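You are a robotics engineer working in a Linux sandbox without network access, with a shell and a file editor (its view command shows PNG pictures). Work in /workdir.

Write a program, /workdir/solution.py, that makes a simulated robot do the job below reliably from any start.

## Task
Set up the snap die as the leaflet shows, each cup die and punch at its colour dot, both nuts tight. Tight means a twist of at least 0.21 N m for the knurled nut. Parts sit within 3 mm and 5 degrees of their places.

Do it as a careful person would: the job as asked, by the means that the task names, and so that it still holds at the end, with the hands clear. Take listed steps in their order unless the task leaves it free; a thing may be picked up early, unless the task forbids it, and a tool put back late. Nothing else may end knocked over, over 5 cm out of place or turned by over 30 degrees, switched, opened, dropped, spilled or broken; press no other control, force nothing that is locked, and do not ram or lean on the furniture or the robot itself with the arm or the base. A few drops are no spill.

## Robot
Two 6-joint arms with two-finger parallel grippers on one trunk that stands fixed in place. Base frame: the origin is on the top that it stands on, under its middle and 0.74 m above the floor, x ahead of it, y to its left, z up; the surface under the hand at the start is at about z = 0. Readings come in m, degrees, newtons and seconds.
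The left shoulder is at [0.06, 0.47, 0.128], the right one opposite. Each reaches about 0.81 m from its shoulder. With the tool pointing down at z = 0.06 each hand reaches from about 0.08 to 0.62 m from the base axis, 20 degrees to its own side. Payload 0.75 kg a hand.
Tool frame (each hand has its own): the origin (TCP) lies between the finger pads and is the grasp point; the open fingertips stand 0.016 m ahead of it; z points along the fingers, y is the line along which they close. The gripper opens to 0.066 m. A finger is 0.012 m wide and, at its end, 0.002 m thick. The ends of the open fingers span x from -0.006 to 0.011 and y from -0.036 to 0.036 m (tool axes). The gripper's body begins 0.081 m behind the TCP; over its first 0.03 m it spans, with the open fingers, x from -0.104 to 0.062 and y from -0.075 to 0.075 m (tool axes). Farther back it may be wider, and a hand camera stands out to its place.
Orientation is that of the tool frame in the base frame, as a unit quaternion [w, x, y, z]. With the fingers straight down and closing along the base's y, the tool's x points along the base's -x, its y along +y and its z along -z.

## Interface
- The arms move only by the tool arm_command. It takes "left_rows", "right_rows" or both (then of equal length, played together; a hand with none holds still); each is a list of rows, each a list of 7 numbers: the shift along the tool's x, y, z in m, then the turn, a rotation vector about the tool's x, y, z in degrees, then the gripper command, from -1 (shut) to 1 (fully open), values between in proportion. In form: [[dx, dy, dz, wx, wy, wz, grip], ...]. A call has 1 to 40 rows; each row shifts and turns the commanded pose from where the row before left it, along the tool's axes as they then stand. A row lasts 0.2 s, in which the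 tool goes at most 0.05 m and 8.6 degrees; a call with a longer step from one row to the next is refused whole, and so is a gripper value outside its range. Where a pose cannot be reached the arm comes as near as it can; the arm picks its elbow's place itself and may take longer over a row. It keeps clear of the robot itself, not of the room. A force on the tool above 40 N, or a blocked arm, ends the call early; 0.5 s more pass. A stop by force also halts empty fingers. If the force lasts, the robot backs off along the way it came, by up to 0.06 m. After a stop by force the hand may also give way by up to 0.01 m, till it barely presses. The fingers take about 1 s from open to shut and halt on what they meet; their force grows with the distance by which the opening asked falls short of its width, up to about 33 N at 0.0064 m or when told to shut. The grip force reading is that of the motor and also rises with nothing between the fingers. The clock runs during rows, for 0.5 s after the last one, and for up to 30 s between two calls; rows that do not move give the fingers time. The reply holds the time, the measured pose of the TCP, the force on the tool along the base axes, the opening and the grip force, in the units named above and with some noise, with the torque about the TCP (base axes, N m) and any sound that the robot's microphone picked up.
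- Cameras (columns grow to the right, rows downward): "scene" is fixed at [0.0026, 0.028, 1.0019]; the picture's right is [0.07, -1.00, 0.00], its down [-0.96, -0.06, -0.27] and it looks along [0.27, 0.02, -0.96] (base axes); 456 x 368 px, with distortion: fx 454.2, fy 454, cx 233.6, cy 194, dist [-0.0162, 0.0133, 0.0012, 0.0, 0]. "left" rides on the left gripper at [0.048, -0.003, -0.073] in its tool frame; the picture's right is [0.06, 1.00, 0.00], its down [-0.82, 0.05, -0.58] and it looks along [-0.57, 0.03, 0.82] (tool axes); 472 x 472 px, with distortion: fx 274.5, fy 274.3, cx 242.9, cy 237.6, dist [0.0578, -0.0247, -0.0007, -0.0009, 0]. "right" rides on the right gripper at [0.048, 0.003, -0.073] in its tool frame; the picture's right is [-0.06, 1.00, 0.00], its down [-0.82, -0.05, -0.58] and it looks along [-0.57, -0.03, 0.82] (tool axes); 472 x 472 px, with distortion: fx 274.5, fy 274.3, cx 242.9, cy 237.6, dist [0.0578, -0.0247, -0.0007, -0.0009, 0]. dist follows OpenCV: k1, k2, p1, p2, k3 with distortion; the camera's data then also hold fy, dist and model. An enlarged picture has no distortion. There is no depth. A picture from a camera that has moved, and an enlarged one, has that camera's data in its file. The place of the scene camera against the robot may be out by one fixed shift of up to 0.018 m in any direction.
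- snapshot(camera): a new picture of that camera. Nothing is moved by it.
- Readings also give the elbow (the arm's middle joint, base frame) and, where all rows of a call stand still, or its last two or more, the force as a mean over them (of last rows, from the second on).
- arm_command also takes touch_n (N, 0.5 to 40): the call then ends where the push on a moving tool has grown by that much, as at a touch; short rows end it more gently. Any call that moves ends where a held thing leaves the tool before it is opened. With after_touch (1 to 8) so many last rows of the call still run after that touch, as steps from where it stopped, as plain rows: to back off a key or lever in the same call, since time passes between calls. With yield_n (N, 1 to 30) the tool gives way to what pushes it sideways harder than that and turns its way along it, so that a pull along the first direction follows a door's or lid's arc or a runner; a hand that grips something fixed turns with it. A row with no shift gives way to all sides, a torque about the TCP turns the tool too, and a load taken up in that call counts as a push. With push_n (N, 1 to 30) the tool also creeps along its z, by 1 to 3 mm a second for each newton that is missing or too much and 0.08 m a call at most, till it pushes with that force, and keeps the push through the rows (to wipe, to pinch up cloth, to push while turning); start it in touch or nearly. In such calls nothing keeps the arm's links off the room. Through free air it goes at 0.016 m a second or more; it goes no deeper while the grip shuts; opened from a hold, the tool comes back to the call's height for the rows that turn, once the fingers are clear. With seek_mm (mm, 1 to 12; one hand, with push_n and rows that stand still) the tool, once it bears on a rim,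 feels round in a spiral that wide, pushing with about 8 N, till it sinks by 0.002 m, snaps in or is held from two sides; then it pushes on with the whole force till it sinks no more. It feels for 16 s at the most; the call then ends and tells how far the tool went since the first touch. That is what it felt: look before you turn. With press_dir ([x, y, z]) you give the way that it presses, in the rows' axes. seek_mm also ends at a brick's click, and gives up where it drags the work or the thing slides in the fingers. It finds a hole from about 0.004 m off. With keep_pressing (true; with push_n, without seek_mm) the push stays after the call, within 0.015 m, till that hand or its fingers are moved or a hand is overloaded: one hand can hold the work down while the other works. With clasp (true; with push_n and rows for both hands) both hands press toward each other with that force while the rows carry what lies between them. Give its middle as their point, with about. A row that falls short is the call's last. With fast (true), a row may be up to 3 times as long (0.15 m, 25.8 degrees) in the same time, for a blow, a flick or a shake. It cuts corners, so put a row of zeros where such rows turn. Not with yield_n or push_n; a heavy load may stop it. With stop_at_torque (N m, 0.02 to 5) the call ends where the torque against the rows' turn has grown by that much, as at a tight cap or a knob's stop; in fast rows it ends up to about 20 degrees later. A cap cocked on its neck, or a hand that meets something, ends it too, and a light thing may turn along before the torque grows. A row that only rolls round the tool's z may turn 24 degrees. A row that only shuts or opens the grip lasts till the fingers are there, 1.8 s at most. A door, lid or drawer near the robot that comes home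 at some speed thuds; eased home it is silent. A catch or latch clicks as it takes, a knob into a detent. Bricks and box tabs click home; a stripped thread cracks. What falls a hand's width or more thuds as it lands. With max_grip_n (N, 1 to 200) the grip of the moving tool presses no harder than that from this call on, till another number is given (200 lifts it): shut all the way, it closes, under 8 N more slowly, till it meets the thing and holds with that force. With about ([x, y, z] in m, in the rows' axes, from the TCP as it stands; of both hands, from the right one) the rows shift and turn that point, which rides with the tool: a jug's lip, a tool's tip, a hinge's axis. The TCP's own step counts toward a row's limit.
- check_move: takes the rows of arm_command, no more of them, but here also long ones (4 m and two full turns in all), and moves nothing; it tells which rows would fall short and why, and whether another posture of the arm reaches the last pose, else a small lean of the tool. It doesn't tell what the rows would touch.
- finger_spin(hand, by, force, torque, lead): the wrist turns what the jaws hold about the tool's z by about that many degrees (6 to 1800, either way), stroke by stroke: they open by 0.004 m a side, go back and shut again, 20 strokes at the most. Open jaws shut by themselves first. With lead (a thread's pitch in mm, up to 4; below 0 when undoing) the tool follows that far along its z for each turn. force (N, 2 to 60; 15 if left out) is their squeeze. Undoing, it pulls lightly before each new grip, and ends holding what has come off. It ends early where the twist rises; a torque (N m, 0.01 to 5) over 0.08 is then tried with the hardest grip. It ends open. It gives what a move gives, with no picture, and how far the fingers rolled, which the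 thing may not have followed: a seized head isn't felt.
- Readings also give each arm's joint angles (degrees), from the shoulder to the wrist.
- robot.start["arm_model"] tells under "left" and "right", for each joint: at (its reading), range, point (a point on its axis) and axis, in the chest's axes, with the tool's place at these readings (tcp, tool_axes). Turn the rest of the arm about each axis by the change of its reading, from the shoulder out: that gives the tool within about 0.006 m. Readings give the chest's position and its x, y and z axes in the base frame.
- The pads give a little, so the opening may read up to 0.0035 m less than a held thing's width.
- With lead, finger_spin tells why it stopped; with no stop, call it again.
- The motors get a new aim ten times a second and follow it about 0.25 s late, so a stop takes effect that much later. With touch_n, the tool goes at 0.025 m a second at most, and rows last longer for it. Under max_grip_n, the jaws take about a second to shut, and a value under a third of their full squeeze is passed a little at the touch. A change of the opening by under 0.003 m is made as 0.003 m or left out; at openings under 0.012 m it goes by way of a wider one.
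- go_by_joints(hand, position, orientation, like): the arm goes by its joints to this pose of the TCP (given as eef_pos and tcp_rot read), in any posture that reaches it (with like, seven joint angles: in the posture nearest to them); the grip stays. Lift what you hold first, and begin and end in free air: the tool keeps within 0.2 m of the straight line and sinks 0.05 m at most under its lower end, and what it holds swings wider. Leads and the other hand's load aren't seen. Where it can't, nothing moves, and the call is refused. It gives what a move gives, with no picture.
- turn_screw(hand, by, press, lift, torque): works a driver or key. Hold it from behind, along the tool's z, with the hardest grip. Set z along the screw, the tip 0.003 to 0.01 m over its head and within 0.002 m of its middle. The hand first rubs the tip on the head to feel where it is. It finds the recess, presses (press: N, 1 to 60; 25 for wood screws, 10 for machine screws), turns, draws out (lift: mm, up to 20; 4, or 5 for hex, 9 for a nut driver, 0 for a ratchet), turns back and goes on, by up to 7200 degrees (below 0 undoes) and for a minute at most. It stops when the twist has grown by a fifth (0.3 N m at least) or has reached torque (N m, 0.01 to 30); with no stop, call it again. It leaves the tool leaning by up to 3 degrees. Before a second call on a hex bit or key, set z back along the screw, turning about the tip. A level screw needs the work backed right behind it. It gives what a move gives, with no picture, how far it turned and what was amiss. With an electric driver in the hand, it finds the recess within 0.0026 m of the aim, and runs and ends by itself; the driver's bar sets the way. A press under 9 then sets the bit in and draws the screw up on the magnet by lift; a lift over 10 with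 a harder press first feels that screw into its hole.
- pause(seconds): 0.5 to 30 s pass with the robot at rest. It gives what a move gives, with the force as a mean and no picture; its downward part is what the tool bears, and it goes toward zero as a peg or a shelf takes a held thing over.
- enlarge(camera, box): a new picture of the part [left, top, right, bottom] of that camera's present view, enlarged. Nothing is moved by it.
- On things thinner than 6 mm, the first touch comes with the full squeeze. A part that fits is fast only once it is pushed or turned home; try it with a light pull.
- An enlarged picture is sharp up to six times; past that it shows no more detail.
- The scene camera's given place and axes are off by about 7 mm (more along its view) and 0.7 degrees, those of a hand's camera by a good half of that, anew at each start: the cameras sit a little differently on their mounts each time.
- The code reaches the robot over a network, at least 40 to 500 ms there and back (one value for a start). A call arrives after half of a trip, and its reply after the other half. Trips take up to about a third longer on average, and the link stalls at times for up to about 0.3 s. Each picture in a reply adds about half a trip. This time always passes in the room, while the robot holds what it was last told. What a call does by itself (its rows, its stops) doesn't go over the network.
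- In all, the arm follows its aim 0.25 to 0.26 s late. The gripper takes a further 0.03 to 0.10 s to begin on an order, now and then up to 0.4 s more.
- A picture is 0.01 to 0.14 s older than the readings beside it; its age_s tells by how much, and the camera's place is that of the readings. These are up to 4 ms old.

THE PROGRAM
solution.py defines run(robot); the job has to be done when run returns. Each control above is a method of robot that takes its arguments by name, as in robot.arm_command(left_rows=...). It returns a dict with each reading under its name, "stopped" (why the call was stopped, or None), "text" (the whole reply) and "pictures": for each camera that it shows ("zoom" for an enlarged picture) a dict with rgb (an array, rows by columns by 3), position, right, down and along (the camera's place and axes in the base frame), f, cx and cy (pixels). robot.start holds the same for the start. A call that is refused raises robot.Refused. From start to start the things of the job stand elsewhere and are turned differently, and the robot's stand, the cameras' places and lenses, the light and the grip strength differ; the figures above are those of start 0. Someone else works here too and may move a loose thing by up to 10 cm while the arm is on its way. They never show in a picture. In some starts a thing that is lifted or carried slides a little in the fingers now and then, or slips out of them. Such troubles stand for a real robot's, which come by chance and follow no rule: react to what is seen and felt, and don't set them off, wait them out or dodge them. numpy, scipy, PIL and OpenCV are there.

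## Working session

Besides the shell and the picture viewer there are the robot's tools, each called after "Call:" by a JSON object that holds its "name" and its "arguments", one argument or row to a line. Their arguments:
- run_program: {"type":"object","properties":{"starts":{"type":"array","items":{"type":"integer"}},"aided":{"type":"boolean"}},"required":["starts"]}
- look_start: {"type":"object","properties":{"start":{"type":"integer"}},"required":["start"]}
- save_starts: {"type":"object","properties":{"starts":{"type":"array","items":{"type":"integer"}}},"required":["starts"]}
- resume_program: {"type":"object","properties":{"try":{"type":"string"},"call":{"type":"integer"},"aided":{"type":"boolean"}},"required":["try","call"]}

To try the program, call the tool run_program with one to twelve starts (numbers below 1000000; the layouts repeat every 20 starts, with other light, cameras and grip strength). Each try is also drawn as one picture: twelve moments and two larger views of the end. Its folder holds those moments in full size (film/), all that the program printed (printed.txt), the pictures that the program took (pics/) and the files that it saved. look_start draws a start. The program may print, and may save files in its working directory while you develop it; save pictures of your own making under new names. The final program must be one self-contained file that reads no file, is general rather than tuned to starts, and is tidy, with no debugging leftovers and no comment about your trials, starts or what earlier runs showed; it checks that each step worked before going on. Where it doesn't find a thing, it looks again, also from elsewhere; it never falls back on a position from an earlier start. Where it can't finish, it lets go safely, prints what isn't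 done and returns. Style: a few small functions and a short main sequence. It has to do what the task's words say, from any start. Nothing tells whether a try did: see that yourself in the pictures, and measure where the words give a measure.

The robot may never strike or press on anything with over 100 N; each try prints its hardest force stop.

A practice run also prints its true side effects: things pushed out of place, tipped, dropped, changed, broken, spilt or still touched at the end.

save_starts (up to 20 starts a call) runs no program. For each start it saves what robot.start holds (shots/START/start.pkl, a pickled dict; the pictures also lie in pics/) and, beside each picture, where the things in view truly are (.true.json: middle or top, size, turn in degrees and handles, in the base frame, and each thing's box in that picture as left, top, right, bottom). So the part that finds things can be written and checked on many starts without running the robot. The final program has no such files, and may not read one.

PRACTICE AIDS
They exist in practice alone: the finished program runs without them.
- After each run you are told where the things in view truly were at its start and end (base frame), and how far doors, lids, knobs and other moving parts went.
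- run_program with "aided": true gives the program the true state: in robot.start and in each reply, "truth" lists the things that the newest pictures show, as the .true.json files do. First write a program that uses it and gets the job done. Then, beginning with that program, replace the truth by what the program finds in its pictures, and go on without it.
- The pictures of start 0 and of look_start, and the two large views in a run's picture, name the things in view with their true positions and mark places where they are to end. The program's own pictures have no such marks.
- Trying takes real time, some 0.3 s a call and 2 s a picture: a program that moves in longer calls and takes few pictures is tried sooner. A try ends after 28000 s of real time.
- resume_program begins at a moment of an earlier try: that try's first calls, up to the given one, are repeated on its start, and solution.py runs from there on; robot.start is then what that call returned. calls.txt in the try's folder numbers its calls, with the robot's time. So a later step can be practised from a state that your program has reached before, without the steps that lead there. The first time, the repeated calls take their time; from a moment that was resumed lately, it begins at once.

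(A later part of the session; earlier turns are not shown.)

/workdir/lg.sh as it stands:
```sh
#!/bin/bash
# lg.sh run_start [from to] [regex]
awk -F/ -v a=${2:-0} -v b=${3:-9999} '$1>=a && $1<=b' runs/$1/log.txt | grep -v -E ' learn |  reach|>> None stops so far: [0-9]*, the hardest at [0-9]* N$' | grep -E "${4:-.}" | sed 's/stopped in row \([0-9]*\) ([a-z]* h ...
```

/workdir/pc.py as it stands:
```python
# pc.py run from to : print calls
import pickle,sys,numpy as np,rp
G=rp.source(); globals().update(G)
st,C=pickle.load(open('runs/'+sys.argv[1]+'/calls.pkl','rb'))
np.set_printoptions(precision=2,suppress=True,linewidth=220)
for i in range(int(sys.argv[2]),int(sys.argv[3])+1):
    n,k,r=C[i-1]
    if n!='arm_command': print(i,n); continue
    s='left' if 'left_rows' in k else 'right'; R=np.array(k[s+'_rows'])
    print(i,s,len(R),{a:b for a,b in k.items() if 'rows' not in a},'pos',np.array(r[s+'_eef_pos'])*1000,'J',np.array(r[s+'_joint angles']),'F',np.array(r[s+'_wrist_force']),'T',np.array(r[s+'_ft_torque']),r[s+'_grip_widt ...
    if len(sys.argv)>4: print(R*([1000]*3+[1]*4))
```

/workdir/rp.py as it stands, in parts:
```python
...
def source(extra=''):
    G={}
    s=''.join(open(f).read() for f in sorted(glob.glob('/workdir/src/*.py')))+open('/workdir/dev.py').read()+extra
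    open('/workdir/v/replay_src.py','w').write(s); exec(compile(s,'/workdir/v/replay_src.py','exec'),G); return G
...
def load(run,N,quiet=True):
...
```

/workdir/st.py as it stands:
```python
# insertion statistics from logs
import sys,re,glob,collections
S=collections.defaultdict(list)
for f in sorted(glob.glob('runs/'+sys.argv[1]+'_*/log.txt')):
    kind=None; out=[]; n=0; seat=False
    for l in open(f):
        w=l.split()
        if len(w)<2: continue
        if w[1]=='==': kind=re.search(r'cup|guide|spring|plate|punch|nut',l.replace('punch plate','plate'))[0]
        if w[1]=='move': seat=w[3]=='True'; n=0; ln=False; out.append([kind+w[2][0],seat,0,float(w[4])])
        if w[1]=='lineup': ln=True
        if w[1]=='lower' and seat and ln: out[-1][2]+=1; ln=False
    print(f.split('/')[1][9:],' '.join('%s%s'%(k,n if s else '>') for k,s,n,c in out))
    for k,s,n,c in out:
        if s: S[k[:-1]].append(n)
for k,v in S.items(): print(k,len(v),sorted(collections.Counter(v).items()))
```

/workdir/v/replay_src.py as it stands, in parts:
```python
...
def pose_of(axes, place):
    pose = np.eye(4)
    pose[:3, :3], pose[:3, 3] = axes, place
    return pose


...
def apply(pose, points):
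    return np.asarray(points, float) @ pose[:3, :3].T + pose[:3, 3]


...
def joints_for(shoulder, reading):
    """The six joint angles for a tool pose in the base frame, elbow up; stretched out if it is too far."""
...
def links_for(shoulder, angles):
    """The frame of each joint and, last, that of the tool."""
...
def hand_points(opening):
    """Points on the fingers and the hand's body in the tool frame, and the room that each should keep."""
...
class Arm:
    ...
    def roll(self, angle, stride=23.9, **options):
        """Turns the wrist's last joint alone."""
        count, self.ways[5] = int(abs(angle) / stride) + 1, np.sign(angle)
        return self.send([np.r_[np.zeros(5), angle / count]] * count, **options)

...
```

```bash
cd /workdir && python pc.py 023_start46 63 66 | cut -c1-220; sed -n '62,66p' runs/023_start46/calls.txt | cut -c1-150; python pc.py 023_start49 76 79 | cut -c1-220; cat > exp_rel.py <<'E'
import numpy as np
MODE='%s'
def show(tag,r):
    T=r['truth']; T=T['things'] if isinstance(T,dict) else T
    print(tag,[(t['name'][:3],*[int(round(v*1000)) for v in t['centre']],t['tilt'],t['yaw']) for t in T if t['name']=='die bolster' or t['name']=='cup die' and abs(t['centre'][0]-.307)<.03],r['left_eef_pos'],r['left_wrist_force'],r['left_grip_width'],str(r['stopped'])[:20])
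def run(robot):
    show('start',robot.start)
    if MODE=='down':
        show('down',robot.arm_command(left_rows=[[0,0,.004,0,0,0,-1]]*2,touch_n=8))
    if MODE=='pause':
        show('pause',robot.pause(seconds=2))
    show('open',robot.arm_command(left_rows=[[0,0,0,0,0,0,-.103]]))
    show('up',robot.arm_command(left_rows=[[0,0,-.015,0,0,0,-.103]]*2))
E
python -c "open('solution.py','w').write(open('exp_rel.py').read()%'same')"
```

```text
63 snapshot
64 left 3 {'touch_n': 8} pos [307.1 -78.9  57.5] J [65.2 45.4  0.  53.2  2.  66.9  6.7] F [ 0.6 -3.4  1.7] T [0.14 0.03 0.01] 0.0182 
65 left 1 {} pos [307.9 -77.8  55.4] J [65.  45.5  0.  53.5  2.2 66.7  6.4] F [ 1.4 -2.2  2. ] T [ 0.09  0.11 -0.01] 0.0293 
66 left 4 {} pos [310.1 -77.5  91.8] J [64.7 44.3  0.  48.9  2.4 72.4  5.8] F [-0.5  1.9 -3.4] T [-0.09 -0.06  0.04] 0.0293 
62 187.6 s arm_command
63 187.7 s snapshot
64 189.2 s arm_command
65 190.2 s arm_command
66 191.6 s arm_command
76 snapshot
77 left 4 {'touch_n': 8} pos [312.  -36.2  49.8] J [62.  37.2  0.  69.9  5.2 58.5 -5.8] F [ 0.3 -2.9  3.8] T [0.03 0.02 0.  ] 0.0182 
78 left 1 {} pos [311.6 -35.1  46.3] J [62.  37.5  0.  69.9  5.2 58.8 -5.8] F [-1.   2.6  0. ] T [-0.06 -0.03 -0.02] 0.0292 
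79 left 3 {} pos [310.5 -34.7  81.3] J [61.9 35.4  0.  66.9  5.3 64.  -5.7] F [ 0.  -1.7 -2.8] T [-0.08 -0.03  0.  ] 0.0292 
```

Call:
{"name": "resume_program", "arguments": {
  "try": "023_start46",
  "call": 64,
  "aided": true
}}

```text
start 46: the program ran to its end; ended at 191 s after 2 calls; force stops 0; side effects: none; picture: runs/024_start46/film.png
truly, at the start (base frame, m): cup die middle [0.285, 0.18, 0.024], turned -90.0 degrees; snap punch middle [0.312, -0.338, 0.034], turned 119.0 degrees; cup die middle [0.175, 0.165, 0.013], turned -43.0 degrees; snap punch middle [0.323, -0.221, 0.034], turned -179.0 degrees; cup die middle [0.255, 0.224, 0.022], turned 83.0 degrees; die spring middle [0.473, 0.278, 0.032], turned 90.0 degrees; die spring middle [0.379, 0.051, 0.032], turned -95.0 degrees; edge guide middle [0.172, 0.009, 0.013], turned -119.0 degrees; punch plate middle [0.435, -0.045, 0.025], turned -90.0 degrees; knurled nut middle [0.255, -0.246, 0.016], turned 31.0 degrees; knurled nut middle [0.285, -0.295, 0.016], turned -90.0 degrees; die bolster middle [0.315, -0.045, 0.057], turned -90.0 degrees; snap die kit board middle [0.345, -0.045, 0.025], turned -90.0 degrees; snap die leaflet middle [0.62, -0.066, 0.133], turned -89.0 degrees
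truly, at the end (base frame, m): cup die middle [0.285, 0.18, 0.024], turned -90.0 degrees; snap punch middle [0.312, -0.338, 0.034], turned 119.0 degrees; cup die middle [0.175, 0.165, 0.013], turned -43.0 degrees; snap punch middle [0.323, -0.221, 0.034], turned -179.0 degrees; cup die middle [0.302, -0.075, 0.039], turned 4.0 degrees; snap punch middle [0.456, -0.307, 0.034], turned -73.0 degrees; die spring middle [0.473, 0.278, 0.032], turned 90.0 degrees; die spring middle [0.379, 0.051, 0.032], turned -95.0 degrees; edge guide middle [0.171, 0.009, 0.013], turned -118.0 degrees; punch plate middle [0.435, -0.045, 0.025], turned -90.0 degrees; knurled nut middle [0.255, -0.246, 0.016], turned 31.0 degrees; knurled nut middle [0.285, -0.295, 0.016], turned -90.0 degrees; die bolster middle [0.31, -0.043, 0.057], turned -92.0 degrees; snap die kit board middle [0.345, -0.045, 0.025], turned -90.0 degrees; orange t-shirt middle [0.351, -0.568, 0.038], its own corners (two of the hem, then the upper outer ends) [[0.359, -0.648, 0.006], [0.347, -0.577, 0.005], [0.449, -0.519, 0.005], [0.275, -0.623, 0.005]], the middle of its top edge [0.375, -0.481, 0.012], 20% lying open; pressing basket middle [0.36, -0.572, 0.05], turned 0.0 degrees
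start [('cup', 285, 180, 24, 0, -90.0), ('cup', 307, -79, 39, 1, 19.0), ('die', 315, -45, 57, 0, -90.0)] [0.3069, -0.079, 0.0578] [0.6, -3.1, 2.0] 0.0182 None
open [('cup', 285, 180, 24, 0, -90.0), ('cup', 300, -75, 39, 13, 4.0), ('die', 310, -43, 57, 0, -92.0)] [0.3079, -0.0778, 0.0557] [0.9, -2.6, 1.9] 0.0293 None
up [('cup', 285, 180, 24, 0, -90.0), ('cup', 302, -75, 39, 15, 4.0), ('die', 310, -43, 57, 0, -92.0)] [0.3044, -0.0695, 0.0586] [3.4, -7.0, -0.8] 0.0293 None
```

```bash
cd /workdir && python -c "open('solution.py','w').write(open('exp_rel.py').read()%'down')"
```

```text
(no output)
```

Call:
{"name": "resume_program", "arguments": {
  "try": "023_start46",
  "call": 64,
  "aided": true
}}

```text
start 46: the program ran to its end; ended at 193 s after 3 calls; force stops 0; side effects: none; picture: runs/025_start46/film.png
truly, at the start (base frame, m): cup die middle [0.285, 0.18, 0.024], turned -90.0 degrees; snap punch middle [0.312, -0.338, 0.034], turned 119.0 degrees; cup die middle [0.175, 0.165, 0.013], turned -43.0 degrees; snap punch middle [0.323, -0.221, 0.034], turned -179.0 degrees; cup die middle [0.255, 0.224, 0.022], turned 83.0 degrees; die spring middle [0.473, 0.278, 0.032], turned 90.0 degrees; die spring middle [0.379, 0.051, 0.032], turned -95.0 degrees; edge guide middle [0.172, 0.009, 0.013], turned -119.0 degrees; punch plate middle [0.435, -0.045, 0.025], turned -90.0 degrees; knurled nut middle [0.255, -0.246, 0.016], turned 31.0 degrees; knurled nut middle [0.285, -0.295, 0.016], turned -90.0 degrees; die bolster middle [0.315, -0.045, 0.057], turned -90.0 degrees; snap die kit board middle [0.345, -0.045, 0.025], turned -90.0 degrees; snap die leaflet middle [0.62, -0.066, 0.133], turned -89.0 degrees
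truly, at the end (base frame, m): cup die middle [0.285, 0.18, 0.024], turned -90.0 degrees; snap punch middle [0.312, -0.338, 0.034], turned 119.0 degrees; cup die middle [0.175, 0.165, 0.013], turned -43.0 degrees; snap punch middle [0.323, -0.221, 0.034], turned -179.0 degrees; cup die middle [0.307, -0.079, 0.033], turned 18.0 degrees; snap punch middle [0.456, -0.307, 0.034], turned -73.0 degrees; die spring middle [0.473, 0.278, 0.032], turned 90.0 degrees; die spring middle [0.379, 0.051, 0.032], turned -95.0 degrees; edge guide middle [0.172, 0.009, 0.013], turned -119.0 degrees; punch plate middle [0.435, -0.045, 0.025], turned -90.0 degrees; knurled nut middle [0.255, -0.246, 0.016], turned 31.0 degrees; knurled nut middle [0.285, -0.295, 0.016], turned -90.0 degrees; die bolster middle [0.315, -0.045, 0.057], turned -90.0 degrees; snap die kit board middle [0.345, -0.045, 0.025], turned -90.0 degrees; orange t-shirt middle [0.351, -0.568, 0.038], its own corners (two of the hem, then the upper outer ends) [[0.359, -0.648, 0.006], [0.347, -0.577, 0.005], [0.449, -0.519, 0.005], [0.275, -0.623, 0.005]], the middle of its top edge [0.375, -0.481, 0.012], 20% lying open; pressing basket middle [0.36, -0.572, 0.05], turned 0.0 degrees
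start [('cup', 285, 180, 24, 0, -90.0), ('cup', 307, -79, 39, 1, 19.0), ('die', 315, -45, 57, 0, -90.0)] [0.3069, -0.079, 0.0578] [0.6, -3.1, 2.0] 0.0182 None
down [('cup', 285, 180, 24, 0, -90.0), ('cup', 307, -79, 33, 0, 18.0), ('die', 315, -45, 57, 0, -90.0)] [0.3073, -0.0792, 0.0516] [1.2, -3.0, 1.6] 0.0182 stopped in row 2 (le
open [('cup', 285, 180, 24, 0, -90.0), ('cup', 307, -79, 33, 0, 18.0), ('die', 315, -45, 57, 0, -90.0)] [0.3073, -0.0791, 0.0515] [0.9, -2.1, 0.0] 0.0293 None
up [('cup', 285, 180, 24, 0, -90.0), ('cup', 307, -79, 33, 0, 18.0), ('die', 315, -45, 57, 0, -90.0)] [0.3044, -0.0734, 0.0636] [3.2, -6.7, -0.9] 0.0293 None
```

```bash
cd /workdir && python - <<'E'
import pickle,numpy as np
start,calls=pickle.load(open('runs/023_start56/calls.pkl','rb'))
def T(r):
    t=r.get('truth'); return (t['things'] if isinstance(t,dict) else t) or []
B=[np.array(t['centre'])*[1000,1000,0] for t in T(start) if t['name']=='die bolster'][0]
print(T(calls[598][2])[0])
for i in (560,585,589,590,591,597,598,599,600,605,613,622):
    r=calls[i-1][2]
    print(i,' '.join('%s(%d %d %d t%d y%d)'%(t['name'].split()[-1][:3],*np.round(np.array(t['centre'])*1000-B),t['tilt'],t['yaw']) for t in T(r) if t['name'] in('knurled nut','punch plate','snap punch','die spring','edge guide') and abs(t['centre'][1]*1000-B[1])<100).replace('-8 ','').replace(' t0',''))
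E
grep -a -h ' twist ' runs/023_*/log.txt | cut -d' ' -f3- | sed 's/\.0//g' | cut -c1-90 | head -44
```

```text
{'name': 'cup die', 'centre': [0.307, -0.013, 0.033], 'size': [0.02, 0.02, 0.025], 'yaw': -139.0, 'tilt': 0, 'foot_top_z': [0.02, 0.045]}
560 pun(-9 33 79 y-91) pun(-9 -1 79 y-41) pun(-34 79 y-40) spr(84 54 y-125) spr(-86 54 y-177) gui(29 0 38 y-90) pla(-1 84 y-90) nut(85 105 y-146)
585 pun(-9 33 79 y-91) pun(-9 -1 79 y-41) pun(-9 -34 79 y-40) spr(84 54 y-125) spr(-86 54 y-177) gui(29 0 38 y-90) pla(-9 0 84 y-90) nut(85 99 y171)
589 pun(-9 33 79 y-91) pun(-9 -1 79 y-41) pun(-9 -34 79 y-40) spr(84 54 y-125) spr(-86 54 y-177) gui(29 0 38 y-90) pla(-9 0 84 y-90) nut(85 99 y171)
590 pun(-9 33 79 y-91) pun(-9 -1 79 y-41) pun(-9 -34 79 y-40) spr(84 54 y-125) spr(-86 54 y-177) gui(29 0 38 y-90) pla(-9 0 84 y-90) nut(85 99 y27)
591 pun(-9 33 79 y-91) pun(-9 -1 79 y-41) pun(-9 -34 79 y-40) spr(84 53 y-125) spr(-86 54 y-177) gui(29 0 38 y-90) pla(-9 0 84 y-90) nut(85 99 y27)
597 pun(-9 33 79 y-91) pun(-9 -1 79 y-41) pun(-9 -34 79 y-40) spr(84 53 y-125) spr(-86 54 y-177) gui(29 0 38 y-90) pla(-9 0 84 y-90) nut(85 99 y27)
598 pun(-9 33 79 y-91) pun(-9 -1 79 y-41) pun(-9 -34 79 y-40) spr(84 54 y-125) spr(-86 54 y-177) gui(29 0 38 y-90) pla(-9 0 84 y-90) nut(85 99 y27)
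599 pun(-9 33 79 y-98) pun(-9 -1 79 y-35) pun(-9 -35 79 y-79) spr(83 53 y-125) spr(-9 -86 54 y-177) gui(28 -2 38 y-90) pla(-9 -1 84 y-90) nut(84 99 y23)
600 pun(-9 33 79 y-98) pun(-9 -1 79 y-35) pun(-9 -35 79 y-79) spr(83 53 y-125) spr(-9 -86 54 y-177) gui(28 -2 38 y-90) pla(-9 -1 84 y-90) nut(84 99 y21)
605 pun(-9 33 79 y-98) pun(-9 -1 79 y-35) pun(-9 -35 79 y-80) spr(83 53 y-125) spr(-9 -86 54 y-177) gui(28 -2 38 y-90) pla(-9 -1 84 y-90) nut(84 99 y10)
613 pun(-9 33 79 y-98) pun(-9 -1 79 y-35) pun(-9 -35 79 y-80) spr(83 53 y-125) spr(-9 -86 54 y-177) gui(28 -2 38 y-90) pla(-9 -1 84 y-90) nut(84 99 y9)
622 pun(-9 33 79 y-98) pun(-9 -1 79 y-35) pun(-9 -35 79 y-80) spr(83 53 y-125) spr(-9 -86 54 y-177) gui(28 -2 38 y-90) pla(-9 -1 84 y-90) nut(84 99 y9)
[0 6 22 37] [-0.1 3 -0.5] nut y-47 z99
[0 9 7 11 33 44] [-1.5 0.2 0.8] nut y-47 z99
[0 7 19 23 27 29 35 46] [-0.3 -0 1.3] nut y-123 z99
[0 23 24 17 15 10 9 3 30 38] [0.4 -1.3 0.5] nut y-124 z99
[0 10 1 8 17 30 39] [-0.1 0.1 -1.9] nut y-47 z99
[0 3 28 43] [0 1.6 -1.6] nut y-48 z99
[0 36] [-0.3 2.3 0.6] nut y-175 z99
[0 48] [-1.4 -0.1 0.1] nut y-176 z99
[0 9 6 11 20 23 32 24] [-1.3 -0.1 -0.2] nut y140 z99
[0 6 -2 12 35 36] [0.4 -1 -0] nut y137 z99
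[0 46] [-0.7 3.1 -0.7] nut y-141 z99
[0 35 52] [-1.2 0 0.1] nut y-141 z99
[0 7 -6 15 35 54] [-2.4 -1.3 2.1] nut y-152 z99
[0 23 16 12 2 10 21 44] [0.2 -1.4 0.8] nut y-152 z99
[0 22 24 29 33 29 26] [-1.4 0.1 2.5] nut y-136 z99
[0 38] [-0.3 1 -2.5] nut y-136 z99
[0 17 28 33 29 27 20] [-1.4 0.2 -1.1] nut y-136 z99
[0 38] [-0.2 1 -0.5] nut y-136 z99
[0 31 29 22] [-0.1 3 0.1] nut y147 z99
[0 43] [-2.5 0 1.7] nut y147 z99
[0 49] [-1.6 -1.3 0.9] nut y-177 z99
[0 20 38] [0.9 -1.9 -0] nut y-178 z99
[0 11 11 11 17 17 16 8 6 23 24 34 42] [0.8 0.8 -0.2] nut y141 z99
[0 8 31 41] [-1.4 -0.1 -0.5] nut y139 z99
[0 16 13 4 8 31 48] [-2.2 -0.6 0.8] nut y-13 z99
[0 27 21 20 13 5 15 34 47] [0.2 -1.7 0.9] nut y-14 z99
[0 23 16 18 14 8 -1 17 38] [-5.2 1.5 -0.7] nut y-89 z99
[0 10 6 12 26 46] [0.2 3.1 0.8] nut y-89 z99
[0 39] [-1.2 -1.1 -0] nut y154 z99
[0 44] [1.4 -1.9 0.6] nut y154 z99
[0 12 14 20 25 25 31 37] [0.1 -0.1 -1.9] nut y10 z99
[0 28 23 20 17 10 10 -2 23 36] [-1.1 1 -4.6] nut y9 z99
[0 10 6 16 30 46] [-2.2 -0.9 0.3] nut y-46 z99
[0 20 19 15 6 7 29 45] [0.5 -2.6 0.8] nut y-47 z99
[0 38] [-1.4 -0 -0.1] nut y4 z99
[0 32 21] [0 1.6 0.7] nut y4 z99
[0 42] [-2.3 0 -1.8] nut y2 z99
[0 29 27 24 19 9 9 8 29 44] [0.6 0.9 -1.7] nut y2 z99
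[0 33 28 22] [-0 0.5 1.2] nut y6 z99
[0 44] [-1.9 -0.1 0.5] nut y5 z99
[0 55] [-1.2 -0.9 0.5] nut y-37 z99
[0 16 38] [1 -2.8 -0.2] nut y-38 z99
[0 42] [0.5 -0.1 1.9] nut y5 z99
[0 32 25] [-0.2 2 -1.4] nut y5 z99
```

```bash
cd /workdir && for s in 40 46 48; do n=$(grep -a -m1 'fingers met' runs/023_start$s/log.txt | cut -d/ -f1); W=150 ./lg.sh 023_start$s $((n-8)) $n 'move|track|grasp|TROU'; python pc.py 023_start$s $((n-2)) $n | cut -c1-175; done; W=220 ./lg.sh 023_start48 0 700 'TROU|>>|== nut|== punch plate'
```

```text
124/311 move left True 0.81 [-149.0 -125.2 27.9] [-0.1 0.1 -1.0] [27.7 -3.1 56.0] [0 0 -1.0]
126/315 track 0.91 E(1.1 -0.6 1.0) t11:10
128/319 grasp [-0.5 1.3 -3.0 0 -0.2 -0.2]
129/322 TROUBLE the fingers met something
127 left 9 {} pos [164.  -73.4  39.6] J [ 84.2  43.7   0.   60.  -14.5  74.1  24.9] F [-1.   4.2  0.8] T [-0.13 -0.02 -0.04] 0.028 
128 left 3 {'touch_n': 12} pos [165.  -74.   29.7] J [ 83.9  44.3   0.   60.6 -14.2  72.7  25. ] F [ 0.2 -2.   1.6] T [ 0.13 -0.03 -0.01] 0.028 
129 left 3 {'touch_n': 8} pos [164.7 -74.9  29.7] J [ 84.   44.2   0.   61.  -14.4  72.   25.3] F [ 0.1 -1.2  0.3] T [ 0.02 -0.01 -0.01] 0.028 stopped in row 3 (left hand): th
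165/395 move right True 1.06 [62.6 94.8 48.2] [-0.4 0 -0.9] [-16.3 -83.9 75.6] [-0.4 0 -0.9]
168/401 track 0.82 E(-0.5 0.5 -0.3) t0:0
170/405 grasp [1.2 -1.4 -2.2 0.2 -0.1 -0.2]
171/408 TROUBLE the fingers met something
169 right 9 {} pos [381.8  45.4  54.4] J [ 57.   43.1   0.   59.1   3.5  58.6 -16. ] F [-0.4  0.2  0.8] T [-0.13  0.04  0.02] 0.0338 
170 right 4 {'touch_n': 12} pos [379.7  47.1  43. ] J [ 57.2  44.    0.   59.6   3.8  57.5 -16.2] F [0.4 0.5 0.5] T [-0.09  0.01  0.02] 0.0338 
171 right 2 {'touch_n': 8} pos [379.4  47.5  48.9] J [ 57.2  43.3   0.   60.1   4.   57.  -16.3] F [0.7 1.6 0.4] T [ 0.01 -0.04  0.01] 0.0338 stopped in row 2 (right hand): th
234/662 move right False 6.00 [152.2 -56.3 37.4] [-0.3 0.2 -0.9] [-100.0 -0.2 35.0] [-0.3 0 -1.0]
236/670 track 0.87 E(0.6 -0.4 0.1) t25:25
238/674 grasp [-0.4 -0.4 -3.1 0 0 0]
239/676 TROUBLE the fingers met something
237 right 9 {} pos [466.7 -51.6  43.1] J [ 40.9  54.4   0.   39.1  14.6  85.7 -49.5] F [-3.3 -3.   1.1] T [ 0.    0.04 -0.01] 0.0499 
238 right 4 {'touch_n': 12} pos [467.  -51.4  32.3] J [ 40.9  54.7   0.   40.5  14.5  83.9 -50. ] F [2.1 1.3 2.3] T [-0.07  0.14  0.03] 0.0499 
239 right 2 {'touch_n': 8} pos [467.  -51.6  29.3] J [ 40.9  54.9   0.   40.6  14.4  83.7 -50. ] F [ 4.4  4.  -0.3] T [-0.07  0.07  0.02] 0.0499 stopped in row 2 (right hand):
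232/651 == punch plate [151.6 -54.0 23.3]
239/676 TROUBLE the fingers met something
239/676 == punch plate [149.6 -56.4 24.1]
243/693   >> None right hand out of reach, approached as far as the arm can: row 1 (row 1: the arm is stretched; short by 0.015 m and 1.0 degrees)
243/693 TROUBLE the arm was stopped on its way
243/693 == punch plate [150.1 -56.2 24.2]
261/746 == punch plate [-100.7 -2.3 20.7]
347/930 == nut [-101.9 -171.7 18.8]
351/942 TROUBLE it is not under the hand
351/942 == nut [-102.4 -175.5 18.3]
355/949 TROUBLE it is not where it was
355/949 == nut [-25.3 -216.6 18.9]
465/1154 == nut [-22.8 -285.5 17.3]
569/1344 == nut [-8.0 85.0 101.5]
612/1420 == nut [-8.0 85.0 100.9]
```

```bash
cd /workdir && cat > t33.py <<'E'
import rp,pickle,glob,numpy as np
G=rp.source(); globals().update(G)
P,_=hand_points(66); rows=[]
for d in sorted(glob.glob('runs/0*')):
    try: st,calls=pickle.load(open(d+'/calls.pkl','rb'))
    except Exception: continue
    for i,(n,k,r) in enumerate(calls):
        if n!='arm_command' or 'left_rows' in k and 'right_rows' in k: continue
        s='left' if 'left_rows' in k else 'right'
        R=pose_of(Rotation.from_quat(np.roll(r[s+'_tcp_rot'],-1)).as_matrix(),1000*np.array(r[s+'_eef_pos']))
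        sh=np.array([60,470*(1 if s=='left' else -1),128.]); L=links_for(sh,joints_for(sh,R))[:,:3,3]
        dh=norm(apply(R,P)[:,:2],axis=1); da=[norm(np.linspace(L[a],L[b],20)[:,:2],axis=1).min() for a,b in ((2,4),(4,5))]
        bad="robot's body" in r['text']+str(r['stopped'])
        if bad or dh.min()<70 or min(da)<120: rows.append((bad,d[5:],i+1,int(dh.min()),P[dh.argmin()].round(),int(apply(R,P)[dh.argmin(),2]),int(da[0]),int(da[1])))
for b in (True,False):
    X=[r for r in rows if r[0]==b]; print(b,len(X))
    for r in (X[::2] if b else sorted(X,key=lambda r:r[3])[:6]+sorted(X,key=lambda r:r[6])[:6]): print(*r[1:])
E
python t33.py
```

```text
True 20
014_start8 100 9 [  40.  -40. -220.] 240 4 48
023_start43 126 28 [-3. 35. 16.] 82 189 120
023_start43 128 28 [-3. 35. 16.] 84 189 120
023_start43 130 28 [-3. 35. 16.] 85 189 120
023_start43 132 28 [-3. 35. 16.] 85 188 120
023_start46 221 1 [-25. -63. -70.] 176 118 72
023_start46 223 2 [-25. -63. -70.] 171 118 73
023_start46 225 2 [ -5. -76. -81.] 187 122 75
023_start46 227 1 [ -5. -76. -81.] 186 123 76
023_start46 229 2 [ -5. -76. -81.] 186 122 76
False 91
014_start8 102 9 [  40.  -40. -220.] 220 6 46
023_start43 121 34 [-3. 35. 16.] 64 193 125
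011_start5 289 52 [ -40.   40. -220.] 159 108 108
011_start5 248 53 [ -40.   40. -220.] 194 110 110
011_start5 287 53 [ -40.   40. -220.] 197 110 110
011_start5 252 54 [ -40.   40. -220.] 161 111 111
014_start8 102 9 [  40.  -40. -220.] 220 6 46
017_start11 118 59 [  40.   40. -220.] 102 86 101
017_start11 117 59 [  40.   40. -220.] 100 87 102
017_start11 113 62 [  40.   40. -220.] 118 89 106
017_start11 114 62 [  40.   40. -220.] 117 89 106
017_start11 116 63 [  40.   40. -220.] 108 89 106
```

```bash
cd /workdir && python st.py 023 2>/dev/null | tail -8; n=$(grep -a ' lower True' runs/023_start58/log.txt | head -1 | cut -d/ -f1); W=130 ./lg.sh 023_start58 $((n-22)) $((n+45)) '==|move|lineup|lower|inhand|lifted'
```

```text
56 cupl1 cupl1 cupl1 guider1 springl1 springl> springr1 plater1 punchr1 punchr0 punchr1 punchr1 nutr1 nutr1
58 cupl5 cupl1 cupl1 guider1 springl1 springl> springr1 plater1 punchr1 punchr1 punchr1 nutr1 nutr1
cup 35 [(1, 26), (2, 7), (5, 2)]
guide 11 [(0, 1), (1, 10)]
spring 21 [(0, 1), (1, 20)]
plate 9 [(1, 6), (2, 3)]
punch 28 [(0, 1), (1, 26), (11, 1)]
nut 17 [(0, 1), (1, 15), (4, 1)]
42/124 == green cup die [-18.5 347.7 25.3]
45/166 move left True 0.67 [-18.9 347.2 39.2] [-0.3 0 -1.0] [-8.1 -33.8 55.2] [-0.3 0 -1.0]
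51/178 lifted 18.20 [7.9 0 30.6]
53/185 inhand 0.87 22.36 [0.7 0 -2.4 0.1 0 0]
53/185 lineup [0.6 -3.3 -8.3 -0.5 0 -0.5] E(0.7 -0.3 1.7) t0:1
55/188 inhand 0.86 22.24 [0.8 0 -2.4 0.1 0 0]
55/188 lineup [-0.5 0.7 -2.6 -0.2 -0.1 -0.2] E(-0.5 0.1 0.7) t0:1
56/191 lower True [-7.2 -35.6 32.4] [-2.9 5.9 -1.8]
58/195 inhand 0.75 19.02 [-0.9 0 -0.4 0 0.5 0]
58/195 lineup [-1.3 5.0 -21.2 1.0 0.8 0] E(0.6 -1.7 -0.8) t1:1
60/199 inhand 0.87 24.73 [0.5 0 -2.1 0 0.2 0]
60/199 lineup [0.7 -0.8 -0.6 0.3 0.2 0.2] E(0.4 -0.2 0.6) t0:1
65/210 inhand 0.91 24.08 [0.8 0 -2.5 0.1 0.1 0]
65/210 lineup [0.1 -0.5 -0.7 0 -0.2 -0.1] E(0 0.5 0.9) t0:1
66/213 lower True [-8.5 -33.1 31.2] [-1.5 4.9 -1.1]
68/218 inhand 0.81 22.07 [0.1 -0.1 -1.9 0.1 0.1 0]
68/218 lineup [0.6 0.8 -11.5 -0.3 0 -0.3] E(0.4 0 0.5) t0:1
73/229 inhand 0.86 21.88 [0.8 0 -2.5 0 0.6 0]
73/229 lineup [0.3 0.7 -2.4 -0.3 0 -0.1] E(-0.2 0.1 0.3) t0:1
74/232 lower True [-7.9 -34.4 34.3] [-3.1 6.4 -1.5]
76/236 inhand 0.86 24.24 [0.2 0 -1.9 0.1 0.1 0]
76/236 lineup [-0.9 1.5 -11.2 0.6 0.3 0.3] E(0 -0.7 0.3) t1:0
79/242 inhand 0.82 23.29 [0.4 -0.1 -2.0 0.1 0.9 0]
79/242 lineup [0.3 0.1 -1.4 -0.6 0 -0.1] E(0.1 -0.4 0.7) t1:1
80/245 lower True [-8.1 -33.1 31.2] [-3.8 5.5 -1.7]
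82/250 inhand 0.87 24.72 [0.2 -0.1 -2.0 0 0.3 0]
82/250 lineup [-0.7 0.9 -14.3 0.5 0.4 0.1] E(0.4 -0.2 0.4) t1:0
85/256 inhand 0.79 22.13 [0.3 0 -1.9 -0.1 0.9 0]
85/256 lineup [-0.2 0 -1.8 -0.5 -0.1 0.1] E(0.4 -0.3 0.9) t1:1
86/258 lower False [-7.8 -34.1 24.6] [-0.1 0.5 1.1]
90/264 == red cup die [-138.4 225.7 16.0]
93/272 move left True 0.13 [-140.6 224.1 29.4] [-0.1 0 -1.0] [-7.4 32.7 55.0] [-0.1 0 -1.0]
99/285 lifted 18.50 [5.3 0 29.2]
101/291 inhand 0.83 23.92 [0.5 -0.1 -0.7 -0.2 0 0]
101/291 lineup [-0.8 -0.4 -13.0 -0.3 0.1 0] E(-0.4 0.2 1.0) t0:1
```

```bash
cd /workdir && for n in 55 73 79 85; do python pc.py 023_start58 $((n-1)) $((n-1)) | cut -c1-150; python pc.py 023_start58 $((n+1)) $((n+1)) r | cut -c1-185; done
```

```text
54 left 9 {} pos [307.  -79.9  70.3] J [64.7 45.3  0.  51.   3.6 69.4 -4.3] F [ 0.4 -0.4  1.3] T [ 0.08 -0.01  0.  ] 0.0182 
56 left 4 {'touch_n': 8} pos [307.3 -80.5  63.5] J [64.7 45.4  0.  52.3  3.6 67.7 -4.4] F [-2.9  5.9 -1.8] T [-0.1   0.    0.03] 0.0182 stopped in row 4 (left hand): the force on the to
[[ 0.68  0.18  3.55  0.    0.07 -0.01 -1.  ]
 [ 1.03  0.18  4.01 -0.01 -0.   -0.02 -1.  ]
 [ 1.03  0.18  4.01 -0.01 -0.   -0.02 -1.  ]
 [ 1.03  0.18  4.01 -0.01 -0.   -0.02 -1.  ]]
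72 left 9 {} pos [306.3 -79.8  69.9] J [64.7 44.8  0.  52.2  3.7 68.3 -4.4] F [-0.7 -0.4  0.9] T [0.1  0.01 0.04] 0.0182 
74 left 4 {'touch_n': 8} pos [306.7 -79.5  65.4] J [64.7 45.3  0.  52.1  3.8 68.2 -4.6] F [-3.1  6.4 -1.5] T [-0.11 -0.01  0.02] 0.0182 stopped in row 4 (left hand): the force on the to
[[-0.11 -0.22  2.97 -0.06 -0.12 -0.08 -1.  ]
 [ 1.02  0.18  3.95 -0.01 -0.   -0.02 -1.  ]
 [ 1.02  0.18  3.95 -0.01 -0.   -0.02 -1.  ]
 [ 1.02  0.18  3.95 -0.01 -0.   -0.02 -1.  ]]
78 left 9 {} pos [307.5 -79.   69.7] J [64.7 44.7  0.  52.4  3.5 68.1 -4.5] F [ 0.5 -1.9  1.1] T [0.09 0.02 0.03] 0.0182 
80 left 4 {'touch_n': 8} pos [306.4 -78.1  62.7] J [64.7 45.   0.  53.   3.7 67.7 -4.6] F [-3.8  5.5 -1.7] T [-0.04 -0.08 -0.02] 0.0182 stopped in row 4 (left hand): the force on the to
[[ 0.6   0.07  3.01 -0.14 -0.1  -0.09 -1.  ]
 [ 0.95  0.15  3.72 -0.01  0.   -0.02 -1.  ]
 [ 0.95  0.15  3.72 -0.01  0.   -0.02 -1.  ]
 [ 0.95  0.15  3.72 -0.01  0.   -0.02 -1.  ]]
84 left 9 {} pos [305.7 -78.9  70. ] J [64.7 44.4  0.  52.8  3.7 68.  -4.6] F [-0.6 -1.1  2. ] T [ 0.11  0.01 -0.02] 0.0182 
86 left 4 {'touch_n': 8} pos [306.5 -78.9  56.2] J [64.7 45.1  0.  54.2  3.8 65.9 -4.7] F [-0.1  0.5  1.1] T [ 0.09 -0.01 -0.02] 0.0182 
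[[ 0.63  0.36  2.92 -0.   -0.05  0.02 -1.  ]
 [ 1.01  0.17  3.79 -0.01 -0.   -0.02 -1.  ]
 [ 1.01  0.17  3.79 -0.01 -0.   -0.02 -1.  ]
 [ 1.01  0.17  3.79 -0.01 -0.   -0.02 -1.  ]]
```

```bash
cd /workdir && python - <<'E'
import re,glob,numpy as np
np.set_printoptions(precision=1,suppress=True)
for d in sorted(glob.glob('runs/023_*')):
    T=np.array([[float(x) for x in re.findall(r'\[([^\]]*)\]',l)[1].split()] for l in open(d+'/log.txt') if '   reach' in l])
    print(d[5:],len(T),np.percentile(abs(T),50,axis=0),np.percentile(abs(T),95,axis=0),T[-1])
E
```

```text
023_start40 188 [0.5 4.  7.2 0.4 5.8 1. ] [ 1.  13.1 22.1  3.8 15.2  5.2] [ 3.1  3.  -8.4  1.8 11.3 -3.7]
023_start42 155 [0.1 0.7 0.3 0.4 0.4 0.4] [0.2 1.1 0.8 0.9 1.  2.9] [-0.   0.9 -0.3 -0.1  0.1  1. ]
023_start43 15 [0.1 0.1 0.2 0.1 0.2 0.2] [0.3 0.6 0.5 0.7 0.7 0.9] [ 0.1  0.6  0.4 -0.7 -0.8  0.9]
023_start45 109 [0.2 0.5 0.3 0.2 0.3 0.3] [0.4 1.  1.2 0.5 1.5 0.9] [ 0.   0.8 -0.1 -0.1  0.3  0.9]
023_start46 48 [0.3 0.5 1.1 0.1 1.7 0.2] [0.7 1.6 3.1 0.4 4.2 0.7] [-0.7  0.6  2.3  0.  -4.1  0.4]
023_start48 181 [0.2 0.7 0.5 0.3 0.5 0.4] [0.5 1.5 2.6 0.6 3.2 2. ] [-0.   1.  -0.4  0.1  0.4  1. ]
023_start49 143 [0.2 0.8 0.4 0.2 0.5 0.2] [0.4 1.3 1.3 0.8 1.7 1.4] [ 0.1  0.8 -0.1  0.1  0.4  1.9]
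023_start51 114 [0.1 0.9 0.3 0.2 0.5 0.3] [0.3 1.7 1.1 0.9 2.  1.2] [ 0.1  0.9 -0.3 -0.1  0.8  1.4]
023_start54 19 [0.1 0.4 0.3 0.1 0.2 0.1] [0.2 0.5 0.5 0.3 0.5 0.3] [ 0.   0.4 -0.5  0.1  0.3 -0.2]
023_start55 120 [0.1 0.4 0.3 0.1 0.5 0.2] [0.4 1.1 1.1 0.3 1.6 0.7] [ 0.4 -0.3  1.4  0.  -0.1  0.8]
023_start56 138 [0.3 0.9 0.5 0.2 0.3 0.6] [1.  1.3 1.9 0.6 1.  1.9] [ 0.   1.   0.1 -0.2 -0.3  1.4]
023_start58 178 [0.4 0.8 0.6 0.2 0.3 0.9] [1.  1.3 1.4 0.5 0.8 2.2] [ 0.   0.8 -0.3  0.2  0.3  0.9]
```

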